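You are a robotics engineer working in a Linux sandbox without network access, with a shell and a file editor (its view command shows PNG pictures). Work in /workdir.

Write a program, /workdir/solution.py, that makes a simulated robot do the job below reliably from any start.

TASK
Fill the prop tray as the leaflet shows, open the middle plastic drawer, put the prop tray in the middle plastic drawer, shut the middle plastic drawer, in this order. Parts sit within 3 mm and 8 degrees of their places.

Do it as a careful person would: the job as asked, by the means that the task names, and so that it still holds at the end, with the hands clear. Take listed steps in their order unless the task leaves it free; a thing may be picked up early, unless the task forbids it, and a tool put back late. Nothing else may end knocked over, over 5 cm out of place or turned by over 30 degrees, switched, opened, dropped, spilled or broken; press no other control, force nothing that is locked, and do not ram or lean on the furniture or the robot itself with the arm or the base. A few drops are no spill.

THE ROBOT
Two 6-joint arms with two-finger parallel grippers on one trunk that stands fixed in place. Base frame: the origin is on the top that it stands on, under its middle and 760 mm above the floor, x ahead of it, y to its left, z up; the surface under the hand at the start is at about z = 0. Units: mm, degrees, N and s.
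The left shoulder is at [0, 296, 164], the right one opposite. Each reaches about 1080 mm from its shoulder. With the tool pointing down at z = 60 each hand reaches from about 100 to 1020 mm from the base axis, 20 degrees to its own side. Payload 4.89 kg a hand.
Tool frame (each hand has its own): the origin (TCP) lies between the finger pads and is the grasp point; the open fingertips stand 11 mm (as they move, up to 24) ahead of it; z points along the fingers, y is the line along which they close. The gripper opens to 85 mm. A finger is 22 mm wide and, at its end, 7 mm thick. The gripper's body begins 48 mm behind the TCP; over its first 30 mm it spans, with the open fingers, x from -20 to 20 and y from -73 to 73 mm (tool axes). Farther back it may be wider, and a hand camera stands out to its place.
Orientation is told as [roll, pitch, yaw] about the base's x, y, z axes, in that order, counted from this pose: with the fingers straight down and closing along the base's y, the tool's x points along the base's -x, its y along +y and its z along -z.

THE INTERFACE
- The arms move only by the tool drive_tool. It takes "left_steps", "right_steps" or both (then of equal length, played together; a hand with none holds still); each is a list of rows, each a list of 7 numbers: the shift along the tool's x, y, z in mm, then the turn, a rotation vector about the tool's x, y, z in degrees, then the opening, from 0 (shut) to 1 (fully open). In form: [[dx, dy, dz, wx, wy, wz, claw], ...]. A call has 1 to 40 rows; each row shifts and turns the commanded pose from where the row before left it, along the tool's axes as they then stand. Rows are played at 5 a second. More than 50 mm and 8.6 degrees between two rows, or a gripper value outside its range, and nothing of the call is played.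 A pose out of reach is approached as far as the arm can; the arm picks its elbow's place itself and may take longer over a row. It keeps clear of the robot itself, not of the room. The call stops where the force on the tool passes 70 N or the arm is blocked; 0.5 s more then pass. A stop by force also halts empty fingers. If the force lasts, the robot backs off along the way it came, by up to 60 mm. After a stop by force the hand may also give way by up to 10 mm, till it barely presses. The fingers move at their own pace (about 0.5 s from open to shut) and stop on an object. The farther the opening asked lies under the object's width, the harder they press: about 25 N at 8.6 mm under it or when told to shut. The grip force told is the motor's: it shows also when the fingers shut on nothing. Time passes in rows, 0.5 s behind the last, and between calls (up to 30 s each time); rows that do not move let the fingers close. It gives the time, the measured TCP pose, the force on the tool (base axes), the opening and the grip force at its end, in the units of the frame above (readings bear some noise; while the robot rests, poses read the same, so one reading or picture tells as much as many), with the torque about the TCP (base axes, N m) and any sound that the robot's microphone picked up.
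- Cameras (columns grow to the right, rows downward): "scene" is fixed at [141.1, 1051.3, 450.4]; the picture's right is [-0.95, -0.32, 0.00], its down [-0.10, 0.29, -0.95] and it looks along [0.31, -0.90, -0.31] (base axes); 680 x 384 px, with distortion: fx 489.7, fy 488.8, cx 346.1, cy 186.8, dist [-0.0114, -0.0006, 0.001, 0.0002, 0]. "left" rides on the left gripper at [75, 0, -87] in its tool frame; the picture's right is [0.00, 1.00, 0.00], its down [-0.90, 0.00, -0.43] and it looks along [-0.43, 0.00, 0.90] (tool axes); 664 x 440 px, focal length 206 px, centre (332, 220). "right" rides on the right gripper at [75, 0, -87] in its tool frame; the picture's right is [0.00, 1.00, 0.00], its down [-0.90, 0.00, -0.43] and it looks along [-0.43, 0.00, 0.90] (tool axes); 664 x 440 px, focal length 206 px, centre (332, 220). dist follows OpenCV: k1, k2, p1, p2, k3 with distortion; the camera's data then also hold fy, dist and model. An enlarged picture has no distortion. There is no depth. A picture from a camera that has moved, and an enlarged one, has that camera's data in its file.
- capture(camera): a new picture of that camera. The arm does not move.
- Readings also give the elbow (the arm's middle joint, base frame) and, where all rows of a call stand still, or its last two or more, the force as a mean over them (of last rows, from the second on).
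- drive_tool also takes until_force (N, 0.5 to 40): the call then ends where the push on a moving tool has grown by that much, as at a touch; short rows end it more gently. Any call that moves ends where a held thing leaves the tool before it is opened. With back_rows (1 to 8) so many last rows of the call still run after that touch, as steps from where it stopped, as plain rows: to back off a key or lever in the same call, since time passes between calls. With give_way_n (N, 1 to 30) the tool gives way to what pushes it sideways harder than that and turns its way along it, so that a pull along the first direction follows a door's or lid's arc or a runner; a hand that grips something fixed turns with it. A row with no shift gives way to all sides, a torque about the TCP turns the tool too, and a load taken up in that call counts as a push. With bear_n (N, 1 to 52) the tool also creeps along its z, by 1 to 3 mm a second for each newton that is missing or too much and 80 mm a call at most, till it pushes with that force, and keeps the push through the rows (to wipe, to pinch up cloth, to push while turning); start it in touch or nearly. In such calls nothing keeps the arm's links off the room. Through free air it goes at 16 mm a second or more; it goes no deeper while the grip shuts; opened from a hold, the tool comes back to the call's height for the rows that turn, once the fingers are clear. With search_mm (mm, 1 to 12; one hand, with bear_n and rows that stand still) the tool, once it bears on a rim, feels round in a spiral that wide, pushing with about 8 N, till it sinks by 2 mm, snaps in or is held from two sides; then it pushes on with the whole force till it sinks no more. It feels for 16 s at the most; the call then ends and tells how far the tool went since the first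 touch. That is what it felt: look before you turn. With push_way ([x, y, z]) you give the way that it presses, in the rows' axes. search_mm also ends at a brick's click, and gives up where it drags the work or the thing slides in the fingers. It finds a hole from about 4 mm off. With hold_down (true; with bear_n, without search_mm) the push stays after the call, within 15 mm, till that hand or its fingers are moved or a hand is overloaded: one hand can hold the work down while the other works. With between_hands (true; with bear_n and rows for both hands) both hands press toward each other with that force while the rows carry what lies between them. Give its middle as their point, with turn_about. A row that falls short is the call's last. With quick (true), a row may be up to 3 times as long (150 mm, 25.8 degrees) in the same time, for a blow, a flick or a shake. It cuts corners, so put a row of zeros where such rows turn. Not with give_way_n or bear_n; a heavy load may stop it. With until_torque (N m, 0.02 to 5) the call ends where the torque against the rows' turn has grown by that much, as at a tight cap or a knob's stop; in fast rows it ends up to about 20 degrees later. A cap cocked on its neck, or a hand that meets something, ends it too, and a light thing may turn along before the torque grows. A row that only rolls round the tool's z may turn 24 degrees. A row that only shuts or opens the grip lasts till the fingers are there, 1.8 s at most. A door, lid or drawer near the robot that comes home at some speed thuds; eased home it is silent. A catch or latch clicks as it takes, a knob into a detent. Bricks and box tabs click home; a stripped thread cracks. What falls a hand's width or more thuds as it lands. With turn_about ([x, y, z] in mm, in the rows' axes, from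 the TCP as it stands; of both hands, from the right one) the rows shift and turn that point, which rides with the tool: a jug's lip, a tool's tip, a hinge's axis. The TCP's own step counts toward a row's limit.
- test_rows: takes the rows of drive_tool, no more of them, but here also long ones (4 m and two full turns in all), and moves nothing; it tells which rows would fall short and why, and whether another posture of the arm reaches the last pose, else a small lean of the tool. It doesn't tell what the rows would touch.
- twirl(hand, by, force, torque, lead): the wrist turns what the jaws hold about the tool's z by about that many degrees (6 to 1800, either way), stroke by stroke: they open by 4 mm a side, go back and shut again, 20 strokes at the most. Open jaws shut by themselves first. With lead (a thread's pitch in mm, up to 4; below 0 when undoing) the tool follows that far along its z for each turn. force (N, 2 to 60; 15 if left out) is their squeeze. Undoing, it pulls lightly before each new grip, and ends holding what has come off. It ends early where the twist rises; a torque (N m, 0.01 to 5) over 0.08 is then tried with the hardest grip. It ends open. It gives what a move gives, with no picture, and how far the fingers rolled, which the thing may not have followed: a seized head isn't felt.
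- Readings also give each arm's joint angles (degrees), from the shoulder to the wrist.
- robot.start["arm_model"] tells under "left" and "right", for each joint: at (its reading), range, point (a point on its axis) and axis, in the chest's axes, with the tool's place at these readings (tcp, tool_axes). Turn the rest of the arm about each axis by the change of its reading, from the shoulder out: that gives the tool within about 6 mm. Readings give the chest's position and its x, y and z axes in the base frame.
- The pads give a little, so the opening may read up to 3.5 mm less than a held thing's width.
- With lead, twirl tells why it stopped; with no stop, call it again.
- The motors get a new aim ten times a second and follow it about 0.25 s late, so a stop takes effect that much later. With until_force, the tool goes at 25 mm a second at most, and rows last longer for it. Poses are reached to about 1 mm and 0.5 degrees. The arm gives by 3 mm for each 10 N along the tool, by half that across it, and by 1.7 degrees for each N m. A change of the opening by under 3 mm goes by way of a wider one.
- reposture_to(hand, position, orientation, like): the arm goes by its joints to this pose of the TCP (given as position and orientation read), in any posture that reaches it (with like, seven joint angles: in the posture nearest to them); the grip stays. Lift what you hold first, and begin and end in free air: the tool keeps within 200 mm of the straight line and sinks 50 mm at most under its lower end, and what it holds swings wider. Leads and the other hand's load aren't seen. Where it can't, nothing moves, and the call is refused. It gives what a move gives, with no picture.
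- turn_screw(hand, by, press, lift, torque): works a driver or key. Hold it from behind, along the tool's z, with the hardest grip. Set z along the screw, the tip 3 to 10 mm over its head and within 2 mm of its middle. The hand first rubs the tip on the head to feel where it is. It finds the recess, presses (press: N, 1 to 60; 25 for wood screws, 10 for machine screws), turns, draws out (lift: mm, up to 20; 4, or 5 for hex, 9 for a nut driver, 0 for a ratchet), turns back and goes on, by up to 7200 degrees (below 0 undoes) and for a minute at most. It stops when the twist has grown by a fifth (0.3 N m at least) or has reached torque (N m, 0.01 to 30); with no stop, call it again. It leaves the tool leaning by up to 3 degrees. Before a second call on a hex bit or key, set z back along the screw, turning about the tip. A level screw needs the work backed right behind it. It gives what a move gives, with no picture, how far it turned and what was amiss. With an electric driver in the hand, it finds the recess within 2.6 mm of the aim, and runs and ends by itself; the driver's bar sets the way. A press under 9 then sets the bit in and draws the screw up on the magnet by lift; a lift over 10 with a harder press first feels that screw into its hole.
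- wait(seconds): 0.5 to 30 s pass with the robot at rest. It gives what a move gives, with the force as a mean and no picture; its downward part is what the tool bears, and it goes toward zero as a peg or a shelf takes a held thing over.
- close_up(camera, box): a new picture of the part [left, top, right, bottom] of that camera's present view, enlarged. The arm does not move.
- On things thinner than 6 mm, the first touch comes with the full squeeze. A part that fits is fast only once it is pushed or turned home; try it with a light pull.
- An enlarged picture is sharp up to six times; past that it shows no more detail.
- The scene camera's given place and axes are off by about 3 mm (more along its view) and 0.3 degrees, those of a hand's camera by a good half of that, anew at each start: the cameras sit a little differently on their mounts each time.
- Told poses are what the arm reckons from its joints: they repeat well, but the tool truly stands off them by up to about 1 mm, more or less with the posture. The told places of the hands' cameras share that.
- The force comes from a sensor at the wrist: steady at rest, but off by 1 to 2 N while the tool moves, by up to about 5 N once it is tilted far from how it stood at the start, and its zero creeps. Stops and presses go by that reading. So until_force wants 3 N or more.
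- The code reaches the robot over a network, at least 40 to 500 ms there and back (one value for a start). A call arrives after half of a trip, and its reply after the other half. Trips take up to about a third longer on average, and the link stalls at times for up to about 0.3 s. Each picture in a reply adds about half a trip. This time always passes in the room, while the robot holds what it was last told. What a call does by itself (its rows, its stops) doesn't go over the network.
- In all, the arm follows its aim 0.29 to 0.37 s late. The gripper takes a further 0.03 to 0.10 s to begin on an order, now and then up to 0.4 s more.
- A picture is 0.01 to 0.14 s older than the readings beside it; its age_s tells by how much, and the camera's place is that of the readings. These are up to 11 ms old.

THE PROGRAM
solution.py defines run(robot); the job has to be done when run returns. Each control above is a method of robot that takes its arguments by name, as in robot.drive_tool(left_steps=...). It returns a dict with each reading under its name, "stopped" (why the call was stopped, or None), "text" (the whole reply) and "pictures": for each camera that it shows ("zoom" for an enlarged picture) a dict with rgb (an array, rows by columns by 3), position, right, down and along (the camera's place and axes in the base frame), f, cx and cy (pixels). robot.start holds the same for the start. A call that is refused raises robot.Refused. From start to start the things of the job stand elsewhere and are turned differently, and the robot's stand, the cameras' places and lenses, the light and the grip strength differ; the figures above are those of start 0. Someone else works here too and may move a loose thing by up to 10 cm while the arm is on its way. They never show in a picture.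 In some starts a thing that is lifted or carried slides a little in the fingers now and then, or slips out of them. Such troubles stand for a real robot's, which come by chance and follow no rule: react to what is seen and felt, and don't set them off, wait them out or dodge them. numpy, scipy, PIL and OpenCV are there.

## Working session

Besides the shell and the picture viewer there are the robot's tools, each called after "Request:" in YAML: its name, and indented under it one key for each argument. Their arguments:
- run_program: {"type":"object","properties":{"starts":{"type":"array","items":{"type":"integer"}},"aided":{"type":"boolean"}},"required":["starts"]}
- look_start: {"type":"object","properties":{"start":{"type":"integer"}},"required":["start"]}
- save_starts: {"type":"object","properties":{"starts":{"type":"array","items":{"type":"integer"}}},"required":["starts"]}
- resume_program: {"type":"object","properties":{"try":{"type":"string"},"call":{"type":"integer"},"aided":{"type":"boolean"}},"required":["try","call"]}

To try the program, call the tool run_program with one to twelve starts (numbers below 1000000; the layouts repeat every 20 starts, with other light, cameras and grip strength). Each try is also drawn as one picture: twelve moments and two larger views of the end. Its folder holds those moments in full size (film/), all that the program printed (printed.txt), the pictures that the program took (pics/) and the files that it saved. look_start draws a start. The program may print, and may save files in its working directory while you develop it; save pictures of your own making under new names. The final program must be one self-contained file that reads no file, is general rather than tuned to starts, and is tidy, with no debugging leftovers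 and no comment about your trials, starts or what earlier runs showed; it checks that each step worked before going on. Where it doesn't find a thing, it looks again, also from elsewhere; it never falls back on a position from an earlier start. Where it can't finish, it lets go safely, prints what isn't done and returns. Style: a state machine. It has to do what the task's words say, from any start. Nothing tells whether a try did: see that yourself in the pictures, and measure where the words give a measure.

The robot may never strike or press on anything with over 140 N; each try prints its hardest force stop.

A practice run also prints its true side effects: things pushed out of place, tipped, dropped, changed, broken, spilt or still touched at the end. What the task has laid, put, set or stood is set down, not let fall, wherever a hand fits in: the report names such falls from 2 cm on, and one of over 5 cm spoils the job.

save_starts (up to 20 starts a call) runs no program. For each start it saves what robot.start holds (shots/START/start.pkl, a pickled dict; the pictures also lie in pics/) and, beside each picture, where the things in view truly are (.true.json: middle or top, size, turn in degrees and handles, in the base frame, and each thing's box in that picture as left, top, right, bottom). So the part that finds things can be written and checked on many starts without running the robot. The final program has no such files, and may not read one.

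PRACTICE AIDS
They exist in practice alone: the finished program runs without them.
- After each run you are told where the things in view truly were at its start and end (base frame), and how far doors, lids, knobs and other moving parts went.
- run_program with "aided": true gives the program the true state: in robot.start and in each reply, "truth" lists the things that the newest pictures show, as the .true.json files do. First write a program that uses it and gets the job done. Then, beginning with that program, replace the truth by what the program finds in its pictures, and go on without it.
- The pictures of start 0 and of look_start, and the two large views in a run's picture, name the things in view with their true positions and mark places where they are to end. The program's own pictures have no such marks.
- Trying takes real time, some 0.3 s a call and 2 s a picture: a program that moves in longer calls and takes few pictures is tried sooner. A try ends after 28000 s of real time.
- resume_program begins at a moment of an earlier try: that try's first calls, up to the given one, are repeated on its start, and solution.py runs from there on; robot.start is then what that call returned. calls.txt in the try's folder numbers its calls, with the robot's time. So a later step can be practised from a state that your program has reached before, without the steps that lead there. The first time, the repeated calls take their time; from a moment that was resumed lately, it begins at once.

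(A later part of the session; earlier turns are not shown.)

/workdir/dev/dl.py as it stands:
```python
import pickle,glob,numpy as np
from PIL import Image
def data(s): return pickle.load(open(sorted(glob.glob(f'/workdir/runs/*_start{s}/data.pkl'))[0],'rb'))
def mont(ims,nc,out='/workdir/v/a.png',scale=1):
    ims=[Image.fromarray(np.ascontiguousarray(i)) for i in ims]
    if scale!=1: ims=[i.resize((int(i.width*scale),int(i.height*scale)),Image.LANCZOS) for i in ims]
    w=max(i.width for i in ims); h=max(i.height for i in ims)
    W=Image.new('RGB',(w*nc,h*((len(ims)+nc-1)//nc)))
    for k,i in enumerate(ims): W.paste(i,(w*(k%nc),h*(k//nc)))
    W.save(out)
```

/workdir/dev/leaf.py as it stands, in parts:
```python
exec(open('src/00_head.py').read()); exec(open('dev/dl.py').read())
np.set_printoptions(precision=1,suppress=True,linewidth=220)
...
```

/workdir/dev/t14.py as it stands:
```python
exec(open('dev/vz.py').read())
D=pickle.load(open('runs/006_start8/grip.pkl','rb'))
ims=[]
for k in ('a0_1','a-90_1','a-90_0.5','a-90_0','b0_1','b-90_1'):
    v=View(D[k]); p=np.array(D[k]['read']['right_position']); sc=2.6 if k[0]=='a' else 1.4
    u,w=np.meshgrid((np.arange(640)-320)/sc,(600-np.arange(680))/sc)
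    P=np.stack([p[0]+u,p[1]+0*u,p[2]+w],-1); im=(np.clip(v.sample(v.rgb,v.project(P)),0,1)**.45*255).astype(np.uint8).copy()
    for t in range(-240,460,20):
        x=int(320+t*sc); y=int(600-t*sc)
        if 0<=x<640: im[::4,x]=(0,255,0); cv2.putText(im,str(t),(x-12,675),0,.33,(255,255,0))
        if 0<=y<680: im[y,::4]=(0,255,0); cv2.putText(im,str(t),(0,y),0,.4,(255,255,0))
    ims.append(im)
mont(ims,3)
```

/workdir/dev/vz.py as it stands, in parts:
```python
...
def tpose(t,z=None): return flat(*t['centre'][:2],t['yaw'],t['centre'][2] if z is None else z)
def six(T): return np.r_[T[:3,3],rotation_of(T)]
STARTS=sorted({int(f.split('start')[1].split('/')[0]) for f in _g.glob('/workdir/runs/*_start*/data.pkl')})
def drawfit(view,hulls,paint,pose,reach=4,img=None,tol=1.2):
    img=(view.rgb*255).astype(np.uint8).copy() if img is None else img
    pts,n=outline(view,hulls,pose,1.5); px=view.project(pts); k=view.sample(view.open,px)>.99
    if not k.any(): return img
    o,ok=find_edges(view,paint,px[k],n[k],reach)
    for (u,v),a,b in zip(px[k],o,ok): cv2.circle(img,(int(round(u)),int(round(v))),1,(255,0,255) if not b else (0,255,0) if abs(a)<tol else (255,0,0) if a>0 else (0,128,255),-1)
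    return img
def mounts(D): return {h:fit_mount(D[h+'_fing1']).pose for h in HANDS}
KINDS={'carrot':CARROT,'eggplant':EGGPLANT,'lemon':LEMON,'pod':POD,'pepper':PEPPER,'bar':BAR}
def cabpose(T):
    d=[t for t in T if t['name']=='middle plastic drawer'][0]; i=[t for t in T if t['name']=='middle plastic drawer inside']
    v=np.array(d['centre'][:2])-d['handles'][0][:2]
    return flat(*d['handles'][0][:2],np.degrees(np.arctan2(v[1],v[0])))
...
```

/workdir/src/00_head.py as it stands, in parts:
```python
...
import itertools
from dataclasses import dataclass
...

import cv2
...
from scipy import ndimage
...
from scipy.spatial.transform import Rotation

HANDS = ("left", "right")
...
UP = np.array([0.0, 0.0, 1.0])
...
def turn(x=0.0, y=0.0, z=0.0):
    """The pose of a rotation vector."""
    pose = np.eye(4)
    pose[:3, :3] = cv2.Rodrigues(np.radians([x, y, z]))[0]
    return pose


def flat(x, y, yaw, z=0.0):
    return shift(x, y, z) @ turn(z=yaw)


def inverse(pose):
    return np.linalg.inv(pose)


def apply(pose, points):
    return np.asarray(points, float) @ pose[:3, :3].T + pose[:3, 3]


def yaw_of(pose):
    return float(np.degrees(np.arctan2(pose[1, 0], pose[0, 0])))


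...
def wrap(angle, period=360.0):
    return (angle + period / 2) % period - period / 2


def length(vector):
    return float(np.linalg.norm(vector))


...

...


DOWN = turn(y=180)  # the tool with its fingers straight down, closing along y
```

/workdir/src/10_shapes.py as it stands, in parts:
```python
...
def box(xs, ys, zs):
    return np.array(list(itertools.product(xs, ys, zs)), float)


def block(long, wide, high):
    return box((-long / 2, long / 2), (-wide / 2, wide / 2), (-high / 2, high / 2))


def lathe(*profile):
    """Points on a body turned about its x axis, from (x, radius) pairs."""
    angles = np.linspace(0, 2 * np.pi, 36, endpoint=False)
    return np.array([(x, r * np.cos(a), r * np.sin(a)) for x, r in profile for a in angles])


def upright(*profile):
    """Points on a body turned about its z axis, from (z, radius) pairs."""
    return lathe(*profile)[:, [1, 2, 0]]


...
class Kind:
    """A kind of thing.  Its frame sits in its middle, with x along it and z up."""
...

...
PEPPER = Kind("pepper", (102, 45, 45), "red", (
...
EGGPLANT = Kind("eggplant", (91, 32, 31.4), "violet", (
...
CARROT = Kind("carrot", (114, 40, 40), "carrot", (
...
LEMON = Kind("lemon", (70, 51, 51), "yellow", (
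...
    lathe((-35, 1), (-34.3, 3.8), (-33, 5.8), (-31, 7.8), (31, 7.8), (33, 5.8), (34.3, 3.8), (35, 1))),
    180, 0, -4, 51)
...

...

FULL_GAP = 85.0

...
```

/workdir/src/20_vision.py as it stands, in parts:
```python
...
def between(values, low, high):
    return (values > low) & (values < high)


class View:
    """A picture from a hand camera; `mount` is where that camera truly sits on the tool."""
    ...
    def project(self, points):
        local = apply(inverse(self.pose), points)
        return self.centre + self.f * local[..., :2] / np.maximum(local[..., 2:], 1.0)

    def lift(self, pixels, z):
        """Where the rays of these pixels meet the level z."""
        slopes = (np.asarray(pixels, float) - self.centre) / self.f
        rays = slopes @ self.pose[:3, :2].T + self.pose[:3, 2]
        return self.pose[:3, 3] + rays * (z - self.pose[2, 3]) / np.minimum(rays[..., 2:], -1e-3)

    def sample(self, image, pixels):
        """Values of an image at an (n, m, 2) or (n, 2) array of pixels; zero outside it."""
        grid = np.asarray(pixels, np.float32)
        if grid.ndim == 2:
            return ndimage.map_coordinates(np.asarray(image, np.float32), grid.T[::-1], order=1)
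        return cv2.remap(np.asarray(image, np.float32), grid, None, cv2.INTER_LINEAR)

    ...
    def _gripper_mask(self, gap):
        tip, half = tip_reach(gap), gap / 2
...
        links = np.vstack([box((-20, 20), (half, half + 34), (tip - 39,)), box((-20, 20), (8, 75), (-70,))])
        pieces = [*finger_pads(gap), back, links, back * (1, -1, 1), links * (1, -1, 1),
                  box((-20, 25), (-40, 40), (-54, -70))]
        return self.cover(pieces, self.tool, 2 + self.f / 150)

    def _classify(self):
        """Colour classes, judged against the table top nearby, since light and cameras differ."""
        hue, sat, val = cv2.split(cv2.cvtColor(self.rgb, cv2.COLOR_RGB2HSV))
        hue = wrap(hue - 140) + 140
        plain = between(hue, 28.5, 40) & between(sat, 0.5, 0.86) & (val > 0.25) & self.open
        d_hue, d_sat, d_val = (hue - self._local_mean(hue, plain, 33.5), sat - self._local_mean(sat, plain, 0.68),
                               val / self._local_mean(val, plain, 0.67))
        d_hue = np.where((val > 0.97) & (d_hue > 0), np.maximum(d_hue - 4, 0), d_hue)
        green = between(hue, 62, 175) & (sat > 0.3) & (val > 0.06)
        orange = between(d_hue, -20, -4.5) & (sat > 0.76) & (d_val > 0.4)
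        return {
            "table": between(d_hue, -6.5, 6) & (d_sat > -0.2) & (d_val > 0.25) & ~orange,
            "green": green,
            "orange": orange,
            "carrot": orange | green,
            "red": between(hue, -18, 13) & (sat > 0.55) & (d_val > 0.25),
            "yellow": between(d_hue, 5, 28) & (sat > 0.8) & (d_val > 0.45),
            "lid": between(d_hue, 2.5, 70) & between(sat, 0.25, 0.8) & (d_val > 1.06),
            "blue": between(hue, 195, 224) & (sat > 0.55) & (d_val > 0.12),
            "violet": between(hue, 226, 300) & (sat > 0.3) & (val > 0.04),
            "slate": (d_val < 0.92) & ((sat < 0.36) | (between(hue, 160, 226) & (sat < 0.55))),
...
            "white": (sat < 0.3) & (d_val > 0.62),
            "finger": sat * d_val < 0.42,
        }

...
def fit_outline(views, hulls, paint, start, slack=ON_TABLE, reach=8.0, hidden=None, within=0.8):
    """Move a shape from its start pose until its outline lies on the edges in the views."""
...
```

View /workdir/v/a.png

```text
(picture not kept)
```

```bash
cd /workdir
python3 - <<'E'
s=open('src/00_head.py').read()
s=s.replace("from dataclasses import dataclass\n","from dataclasses import dataclass\nfrom enum import Enum, auto\n").replace("from scipy.spatial.transform","from scipy.spatial import ConvexHull\nfrom scipy.spatial.transform")
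s=s.replace('''DOWN = turn''','''def apart(first, second):
    return length(first[:3, 3] - second[:3, 3])


DOWN = turn''')
open('src/00_head.py','w').write(s)
s=open('src/10_shapes.py').read()
a=s.index('TRAY = Kind'); b=s.index('FULL_GAP =')
s=s[:a]+'''LONG = Kind("long divider", (123, 3, 20), "white", (block(123, 3, 20),), 180, 0, -4, 3)
SHORT = Kind("short divider", (77, 3, 20), "white", (block(77, 3, 20),), 180, 0, -4, 3)
PEPPER = Kind("pepper", (102, 45, 45), "red", (
    lathe((-50, 4), (-49.2, 9), (-47.8, 11.8), (-45.8, 13.7), (-41, 15.6), (-33, 17), (-17, 18.9), (-2, 20.3),
          (14, 22.5), (21.5, 23), (29, 22.9), (37, 21.1), (40, 18.8), (42, 14)),),
    360, 10, -4, 45)
EGGPLANT = Kind("eggplant", (91, 32, 31.4), "violet", (
    lathe((-38, 5), (-35, 7), (-28, 10.1), (-21, 11.5), (-14, 12.2), (0, 13.8), (14, 15.2), (21, 15.7),
          (28, 15.6), (35, 14.7), (38.5, 13.8), (41, 12.1), (43, 9.8), (44.5, 5.8), (45.5, 1)),
    lathe((-45.3, 2.5), (-44, 3.8), (-38, 5))),
    360, 12, -6, 31)
CARROT = Kind("carrot", (114, 40, 40), "carrot", (
    lathe((-56.5, 0.6), (-55.5, 2.2), (-54, 3.2), (-52, 4.1), (-47, 5.4), (-9, 15.3), (0, 17.5), (9, 19.2),
          (19, 20), (24, 19.2), (28, 17.6), (32, 14), (34, 10)),
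    lathe((34, 6), (40, 7), (50, 10.3), (54, 9.6), (57, 5))),
    360, 12, -5, 40)
LEMON = Kind("lemon", (70, 51, 51), "yellow", (
    lathe((-31, 7.8), (-28.5, 12), (-25.5, 15.8), (-20.5, 19.8), (-15.5, 22.5), (-10, 24.1), (-5, 25),
          (0, 25.3), (5, 25), (10, 24.1), (15.5, 22.5), (20.5, 19.8), (25.5, 15.6), (28.5, 11.7), (31, 7.8)),
    lathe((-35, 1), (-34.3, 3.8), (-33, 5.8), (-31, 7.8), (31, 7.8), (33, 5.8), (34.3, 3.8), (35, 1))),
    180, 0, -4, 51)
BAR = Kind("wooden bar", (62, 32, 15), "blue", (block(61.5, 31.5, 14.6),), 180, 0, -2, 32)
POD = Kind("coffee pod", (46, 46, 44), "lid", (upright((22, 22.6)),), 1, 0, 2, 45)

TRAY_BODY = (box((-106, 106), (-88, 88), (0, 22)),)  # its frame lies in its underside
RACK_BODY = (box((-69, 69), (-63.5, 63.5), (0, 12)),)
LEAFLET_SHEET = (np.vstack([box((0,), (-212, 212), (0,)), box((153,), (-212, 212), (259,))]),)
LEAFLET_STAND = np.vstack([*LEAFLET_SHEET, box((190,), (-212, 212), (0,))])
CABINET_BODY = (np.array([  # its frame lies on the table under the handles, and x is the way that drawers shut
    (min(x + back, 330), side * max(y - inset, 0), z)
    for x, y in ((15.5, 0), (17.3, 64), (22.6, 127), (25, 133), (30, 135), (323, 135), (330, 128))
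    for z, back, inset in ((27.5, 0, 0), (277, 4, 0), (287, 12, 8)) for side in (-1, 1)]),)

'''+s[b:]
open('src/10_shapes.py','w').write(s)
s=open('src/20_vision.py').read()
s=s.replace("back = np.vstack([box((-8, 8), (half, half + 13), (tip - 14,)), box((-12, 12), (half, half + 17), (tip - 38,))])","back = np.vstack([box((-8, 8), (half, half + 13), (tip - 7,)), box((-12, 12), (half, half + 16), (tip - 38,))])")
open('src/20_vision.py','w').write(s)
E
cat > src/25_find.py <<'E'
# ---------------------------------------------------------------- finding things

CELL = 5.0
GRID = np.stack(np.meshgrid(np.arange(40, 1100, CELL), np.arange(-900, 900, CELL), [0.0], indexing="ij"), -1)[:, :, 0]


def chart(views, paint, z):
    """A map from above: where the point at height z shows the paint in every view that sees it."""
    shown, seen = np.ones(GRID.shape[:2], np.float32), np.zeros(GRID.shape[:2], bool)
    for view in views:
        pixels = view.project(GRID + z * UP)
        visible = view.sample(view.open, pixels) > 0.99
        shown = np.where(visible, np.minimum(shown, view.sample(view.paint(paint), pixels)), shown)
        seen |= visible
    return shown * seen


def frame(xs, ys, z, count=5):
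    """Points round a level rectangle."""
    return np.vstack([box(np.linspace(*xs, count), ys, (z,)), box(xs, np.linspace(*ys, count)[1:-1], (z,))])


def scan(views, paint, inside, outside, yaws):
    """Poses that put the inside points on the paint and the outside points off it, the likeliest first."""
    probes = [(point, 1 / len(inside)) for point in inside] + [(point, -1 / len(outside)) for point in outside]
    rim, (rows, columns) = 90, GRID.shape[:2]
    charts = {z: np.pad(chart(views, paint, z), rim) for z in {point[2] for point, _ in probes}}
    found = []
    for yaw in yaws:
        score, spin = np.zeros((rows, columns), np.float32), turn(z=yaw)
        for point, weight in probes:
            i, j = np.round(apply(spin, point)[:2] / CELL).astype(int) + rim
            score += weight * charts[point[2]][i:i + rows, j:j + columns]
        best = np.unravel_index(score.argmax(), score.shape)
        found.append((score[best], flat(*GRID[best][:2], yaw)))
    return [pose for score, pose in sorted(found, key=lambda item: -item[0]) if score > 0.3]


def best_fit(views, hulls, paint, starts, least, **options):
    """The pose that fits best from any of the starts, or None if its support is under `least`."""
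    fits = [fit_outline(views, hulls, paint, start, **options) for start in starts]
    fits = [fit for fit in fits if fit.support >= least and fit.seen > 0.12]
    return max(fits, key=lambda fit: fit.support).pose if fits else None


def find_cabinet(views):
    inside = box((30, 170, 315), (-120, 0, 120), (45, 160, 270))
    outside = np.vstack([box((-25,), (-100, -50, 0, 50, 100), (45, 160)),
                         box((30, 150), (-160, 160), (45, 160, 270)), box((0,), (-60, 0, 60), (20,))])
    starts = scan(views, "white", inside, outside, range(-110, 111, 5))[:3]
    return best_fit(views, CABINET_BODY, "white", starts, 0.35, reach=25)


def find_leaflet(views):
    inside = np.vstack([box((z * 153 / 259,), np.linspace(-200, 200, 7), (z,)) for z in (10, 110, 245)])
    outside = np.vstack([box((z * 153 / 259,), (-235, 235), (z,)) for z in (10, 110, 245)]
                        + [box((-20,), np.linspace(-200, 200, 5), (10, 110))])
    starts = scan(views, "white", inside, outside, range(-90, 91, 5))[:3]
    return best_fit(views, LEAFLET_SHEET, "white", starts, 0.3, reach=25, within=3)


def find_rack(views):
    inside = box(np.linspace(-56, 56, 5), np.linspace(-56, 56, 6), (12,))
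    starts = scan(views, "pale", inside, frame((-82, 82), (-78, 78), 12), range(0, 180, 6))[:4]
    return best_fit(views, RACK_BODY, "pale", starts, 0.4, reach=12)


def spine_contrast(views, tray):
    """How plainly the tray's off-centre spine shows where this pose has it."""
    strip = apply(tray, box(np.arange(13, 34), (-75, -65, -55, -45, 45, 55, 65, 75), (22,))).reshape(21, 8, 3)
    total = 0.0
    for view in views:
        pixels = view.project(strip)
        if view.sample(view.open, pixels).min() > 0.99:
            total += np.median(view.sample(view.blueness, pixels), axis=1).std()
    return total


def find_tray(views, known=None):
    """The tray on the table.  Its outline is the same after a half turn: the spine or the known pose decides."""
    starts = scan(views, "slate", frame((-98, 98), (-80, 80), 15, 7), frame((-122, 122), (-104, 104), 15),
                  range(0, 180, 6))[:3]
    tray = best_fit(views, TRAY_BODY, "slate", starts, 0.5, reach=15)
    if tray is None:
        return None
    both = (tray, tray @ turn(z=180))
    if known is None:
        whole = [view for view in views if view.sample(view.open, view.project(apply(tray, TRAY_BODY[0]))).min() > 0.99]
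        return max(both, key=lambda pose: spine_contrast(whole or views, pose))
    return max(both, key=lambda pose: pose[:3, 0] @ known[:3, 0])


def overlap(view, kind, pose, patch, hidden):
    """How well a pose explains a patch of paint: the share that both have in common."""
    cover = view.cover(kind.hulls, pose) & view.open & ~hidden
    return (cover & patch).sum() / max((cover | patch).sum(), 1)


def find_toys(views, kind, screens):
    """The poses of the toys of a kind that lie on the table; `screens` are hulls that hide or mimic them."""
    found, height = [], kind.size[2] / 2
    for view in views:
        hidden = view.cover(screens, grow=2)
        paint = ndimage.binary_fill_holes(ndimage.binary_closing(view.paint(kind.paint))) & view.open & ~hidden
        count, labels, stats, _ = cv2.connectedComponentsWithStats(paint.astype(np.uint8))
        for label in np.flatnonzero(stats[1:, cv2.CC_STAT_AREA] >= 20) + 1:
            patch = labels == label
            spots = view.lift(np.argwhere(patch)[:, ::-1], height)[:, :2]
            middle, area = spots.mean(axis=0), cv2.contourArea(cv2.convexHull(spots.astype(np.float32)))
            if not 0.3 < area / (kind.size[0] * kind.size[1]) < 2.5 or length(middle) > 1100:
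                continue
            axis = np.linalg.eigh(np.cov(spots.T))[1][:, 1]
            for extra in {360: (0, 180), 180: (0, 60, 120), 1: (0,)}[kind.period]:
                start = flat(*middle, np.degrees(np.arctan2(axis[1], axis[0])) + extra, height)
                fit = fit_outline([view], kind.hulls, kind.paint, start, reach=14, hidden=screens, within=1.5)
                share = overlap(view, kind, fit.pose, patch, hidden)
                if fit.support > 0.5 and share > 0.62:
                    found.append((fit.support * share * fit.seen * view.f / apart(view.pose, fit.pose), fit.pose))
    poses = []
    for _, pose in sorted(found, key=lambda item: -item[0]):
        if all(apart(pose, other) > 35 for other in poses):
            poses.append(pose)
    return poses


E
python3 - <<'E'
s=open('/workdir/src/20_vision.py').read()
s=s.replace('''"wood": between(d_sat, -0.55, -0.16) & between(d_val, 0.6, 1.25) & between(hue, 10, 70),''','''"pale": (d_sat < -0.14) & (d_val > 0.5),''')
open('/workdir/src/20_vision.py','w').write(s)
E
cat > dev/t15.py <<'E'
exec(open('dev/vz.py').read())
import time,sys
def err(P,Q,per=360): 
    if P is None: return None
    e=inverse(Q)@P; return np.round([e[0,3],e[1,3],wrap(yaw_of(e),per)],1).tolist()
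for s in [int(a) for a in sys.argv[1:]] or STARTS:
    D,T=data(s); M=mounts(D); V=[View(D[f'{h}_s{k}'],M[h]) for h in HANDS for k in (0,1)]
    t0=time.time(); c=find_cabinet(V); l=find_leaflet(V); r=find_rack(V); t=find_tray(V); t1=time.time()
    g=lambda n:sorted([x for x in T if x['name'].endswith(n)],key=lambda t:t['centre'][0])
    print(s,'cab',err(c,cabpose(T)),'leaf',err(l,np.eye(4)),'rack',err(r,tpose(g('long divider')[1],0),180),'tray',err(t,tpose(g('tray')[0],0)),round(spine_contrast(V,t),2),round(spine_contrast(V,t@turn(z=180)),2),round(t1-t0,1))
    scr=[apply(c,CABINET_BODY[0]),apply(l,LEAFLET_STAND)]
    o=[]
    for n,K in KINDS.items():
        P=find_toys(V,K,scr); o.append((n,len(g(n)),[err(p,min((tpose(x) for x in g(n)),key=lambda q:apart(p,q)),K.period) for p in P]))
    print('   ',o,round(time.time()-t1,1))
E
python3 dev/t15.py
```

```text
2 cab [2.7, 1.1, -1.2] leaf [500.3, 413.1, 3.4] rack [0.9, -1.3, -0.3] tray [1.3, -0.4, 0.4] 0.63 0.01 2.4
    [('carrot', 2, [[0.7, 0.3, 0.8], [4.3, 0.5, -0.5]]), ('eggplant', 2, [[0.6, -0.5, -0.8], [2.4, -0.5, 0.2]]), ('lemon', 2, [[0.1, -0.8, -0.1], [-0.6, 2.3, 5.3]]), ('pod', 1, [[-0.2, 0.4, 0.3], [672.8, 286.4, 0.1]]), ('pepper', 1, [[0.3, 1.8, 4.9]]), ('bar', 1, [[0.8, 2.5, -0.1]])] 1.7
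4 cab None leaf [615.1, 399.8, 3.8] rack [-0.5, -0.7, -0.4] tray [1.2, -0.1, 0.3] 0.52 0.01 1.3Traceback (most recent call last):
  File "/workdir/dev/t15.py", line 11, in <module>
    scr=[apply(c,CABINET_BODY[0]),apply(l,LEAFLET_STAND)]
         ~~~~~^^^^^^^^^^^^^^^^^^^
  File "/workdir/src/00_head.py", line 48, in apply
    return np.asarray(points, float) @ pose[:3, :3].T + pose[:3, 3]
                                       ~~~~^^^^^^^^
TypeError: 'NoneType' object is not subscriptable
```

```bash
cd /workdir && cat > dev/t16.py <<'E'
exec(open('dev/vz.py').read())
import sys
ims=[]
for s in [int(a) for a in sys.argv[1:]]:
    D,T=data(s); M=mounts(D); V=[View(D[f'{h}_s{k}'],M[h]) for h in HANDS for k in (0,1)]; C=cabpose(T)
    inside = box((30, 170, 315), (-120, 0, 120), (45, 160, 270))
    outside = np.vstack([box((-25,), (-100, -50, 0, 50, 100), (45, 160)), box((30, 150), (-160, 160), (45, 160, 270)), box((0,), (-60, 0, 60), (20,))])
    for st in scan(V, "white", inside, outside, range(-110, 111, 5))[:3]+[C]:
        f=fit_outline(V,CABINET_BODY,'white',st,reach=25); print(six(inverse(C)@st),six(inverse(C)@f.pose),f.support,f.seen)
    for v in V[1:]: ims.append(drawfit(v,CABINET_BODY,'white',C))
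    for v in V[1:]: ims.append((v.paint('white')*255).astype(np.uint8))
mont(ims,3)
E
python3 dev/t16.py 4 9
```

```text
[-79.81 100.48   0.     0.     0.   -25.56] [-58.57  89.69   0.     0.     0.   -29.03] 0.06575342465753424 0.3458076740881099
[-82.4   86.57   0.     0.     0.   -20.56] [-57.74  68.93   0.     0.     0.   -19.13] 0.049926578560939794 0.33010179350460495
[-98.31 -75.9    0.     0.     0.    19.44] [-7.74 -9.31  0.    0.    0.    4.52] 0.24910394265232974 0.2781655034895314
[0. 0. 0. 0. 0. 0.] [-0.66  1.81  0.    0.    0.   -0.31] 0.8707360861759426 0.2786393196598299
[-57.25 -52.28   0.     0.     0.     9.07] [-1.37  0.08  0.    0.    0.   -1.06] 0.7787162162162162 0.2914820285573609
[-52.97 -62.61   0.     0.     0.    14.07] [-1.1   0.84  0.    0.    0.   -1.18] 0.8462837837837838 0.2917693445046821
[-90.21  62.35   0.     0.     0.   -15.93] [-32.    45.55   0.     0.     0.   -15.6 ] 0.0784313725490196 0.29282296650717704
[ 0.  0.  0.  0.  0. -0.] [-1.02  0.94  0.    0.    0.   -1.19] 0.8421052631578947 0.29029078363725974
```

View /workdir/v/a.png

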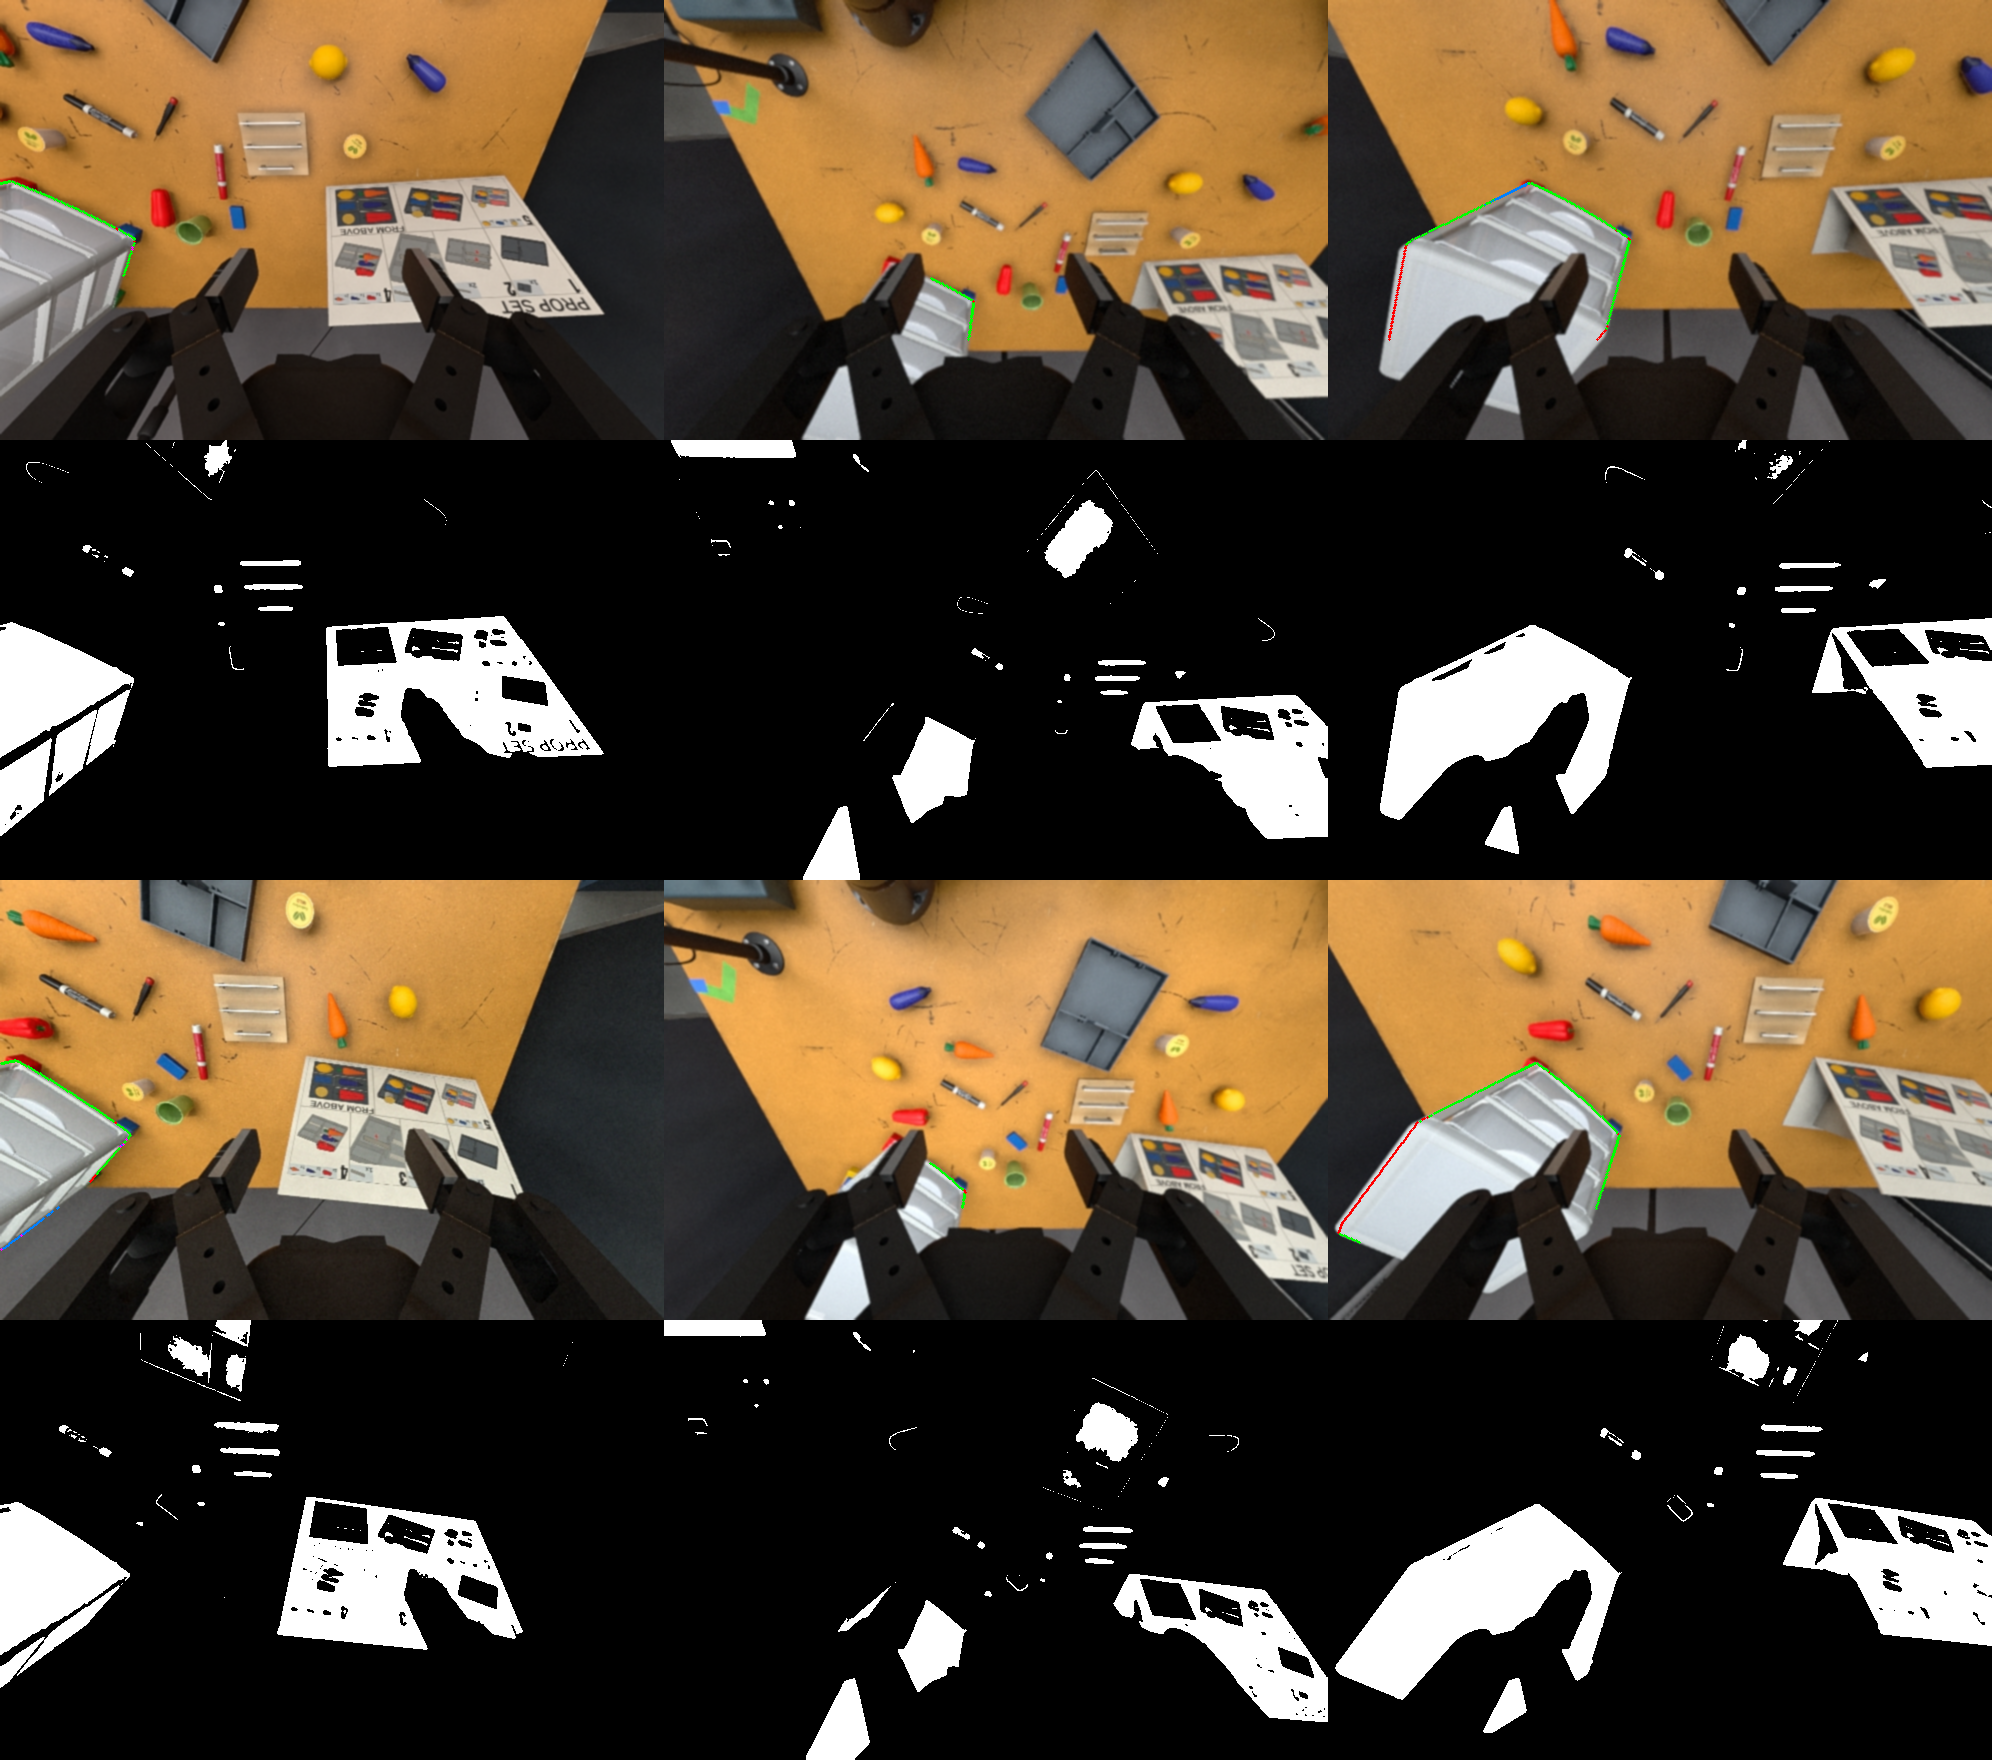

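```bash
cd /workdir && python3 - <<'E'
s=open('src/25_find.py').read()
s=s.replace("    return shown * seen\n","    return np.where(seen, shown, np.float32(0.5))\n")
s=s.replace('''    inside = box((30, 170, 315), (-120, 0, 120), (45, 160, 270))
    outside = np.vstack([box((-25,), (-100, -50, 0, 50, 100), (45, 160)),
                         box((30, 150), (-160, 160), (45, 160, 270)), box((0,), (-60, 0, 60), (20,))])
''','''    inside = box((35, 120), (-122, -60, 0, 60, 122), (40, 160, 270))
    outside = np.vstack([box((-5,), np.linspace(-120, 120, 7), (30,)), box((20,), (-150, 150), (30, 160, 270)),
                         box((70, 120), (-155, 155), (30, 270))])
''')
open('src/25_find.py','w').write(s)
s=open('src/10_shapes.py').read()
s=s.replace("((27.5, 0, 0), (277, 4, 0), (287, 12, 8))","((27.5, 0, 0), (280, 4, 0), (287, 9, 5))")
open('src/10_shapes.py','w').write(s)
E
python3 dev/t15.py
```

```text
2 cab [3.0, -4.3, 0.2] leaf [500.3, 412.9, 3.4] rack [0.9, -1.3, -0.3] tray [1.3, -0.4, 0.4] 0.63 0.01 1.5
    [('carrot', 2, [[0.7, 0.3, 0.8], [4.3, 0.5, -0.5]]), ('eggplant', 2, [[0.6, -0.5, -0.8], [2.4, -0.5, 0.2]]), ('lemon', 2, [[0.1, -0.8, -0.1], [-0.6, 2.3, 5.3]]), ('pod', 1, [[-0.2, 0.4, 0.3], [672.8, 286.4, 0.1]]), ('pepper', 1, [[0.3, 1.8, 4.9]]), ('bar', 1, [[0.8, 2.5, -0.1]])] 1.6
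4 cab [-0.7, 1.8, -0.3] leaf [615.1, 399.8, 3.8] rack [-0.5, -0.7, -0.4] tray [1.2, -0.1, 0.3] 0.52 0.01 1.5
    [('carrot', 2, [[1.9, 2.2, -3.6], [7.9, -0.9, 1.8]]), ('eggplant', 2, [[0.2, -0.6, 2.0], [-1.9, 2.5, -0.5]]), ('lemon', 2, [[-1.6, 1.4, -3.2], [2.7, -2.9, -18.2]]), ('pod', 2, [[-0.6, -0.2, -0.2], [1.4, -1.4, -0.4]]), ('pepper', 1, [[-2.1, 2.9, -4.8]]), ('bar', 1, [])] 1.9
9 cab [-1.1, 0.4, -0.9] leaf [632.2, 347.2, -7.7] rack [0.5, -1.0, 0.1] tray [-0.8, -0.6, 0.2] 0.2 0.01 1.7
    [('carrot', 2, [[0.2, -0.1, 0.2], [1.1, 0.2, -1.8]]), ('eggplant', 2, [[-0.1, -0.2, -0.2], [-0.4, -1.3, -0.6]]), ('lemon', 2, [[0.5, -0.4, -4.5], [0.2, 1.4, -2.3]]), ('pod', 2, [[0.2, -0.6, -0.3], [0.9, -0.0, 0.3], [264.2, 248.7, 0.1]]), ('pepper', 1, [[4.7, 0.1, -2.5]]), ('bar', 1, [[0.5, 0.2, -2.0], [4.7, -259.8, -80.7]])] 2.4
11 cab [-1.3, 0.1, -0.5] leaf [552.0, 398.2, -1.4] rack [0.3, -0.7, 0.1] tray [-0.1, -0.7, -0.3] 0.67 0.02 2.0
    [('carrot', 2, [[0.0, -0.7, -0.1], [2.1, -1.2, 0.4]]), ('eggplant', 2, [[-0.3, -0.8, -0.4], [-1.3, 0.3, 0.1]]), ('lemon', 2, [[-1.2, 0.1, -2.3], [1.4, 0.4, -4.6]]), ('pod', 2, [[0.7, -1.3, 0.1], [0.5, -1.0, 0.3]]), ('pepper', 1, [[-0.9, -0.4, 1.6]]), ('bar', 1, [[-0.6, -0.5, -4.9], [281.0, 1244.2, -41.2], [81.9, -87.0, 64.0]])] 2.2
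12 cab [-0.6, -0.5, -0.2] leaf [583.3, 334.9, -15.7] rack [1.0, 0.1, 0.4] tray [0.4, 0.3, -0.1] 0.47 0.02 1.3
    [('carrot', 2, [[0.4, -0.3, -3.0], [-0.4, -2.4, -0.3]]), ('eggplant', 2, [[-0.9, -0.3, -1.1], [3.7, 0.1, -0.8]]), ('lemon', 2, [[2.5, -2.0, -14.7], [0.4, -2.5, -6.3]]), ('pod', 2, [[0.6, -0.7, -0.4], [0.6, -1.4, 0.0]]), ('pepper', 1, [[0.5, -0.3, 3.6]]), ('bar', 1, [])] 1.2
17 cab [0.2, 3.2, -1.2] leaf [621.7, 432.6, -12.0] rack [0.3, -0.7, -0.1] tray [-0.1, -0.4, 0.2] 0.62 0.02 1.2
    [('carrot', 2, [[-0.6, 0.2, 1.1], [-1.8, -3.4, 3.1]]), ('eggplant', 2, [[-0.1, -1.1, 0.9], [-0.8, 1.5, 0.2]]), ('lemon', 2, [[-1.8, -0.2, 3.8], [3.9, -2.0, -14.7]]), ('pod', 2, [[0.2, -0.9, -0.2], [-2.4, 0.5, 0.2]]), ('pepper', 1, [[-4.0, -1.3, 5.5]]), ('bar', 1, [[0.5, -1.2, -4.5]])] 1.5
```

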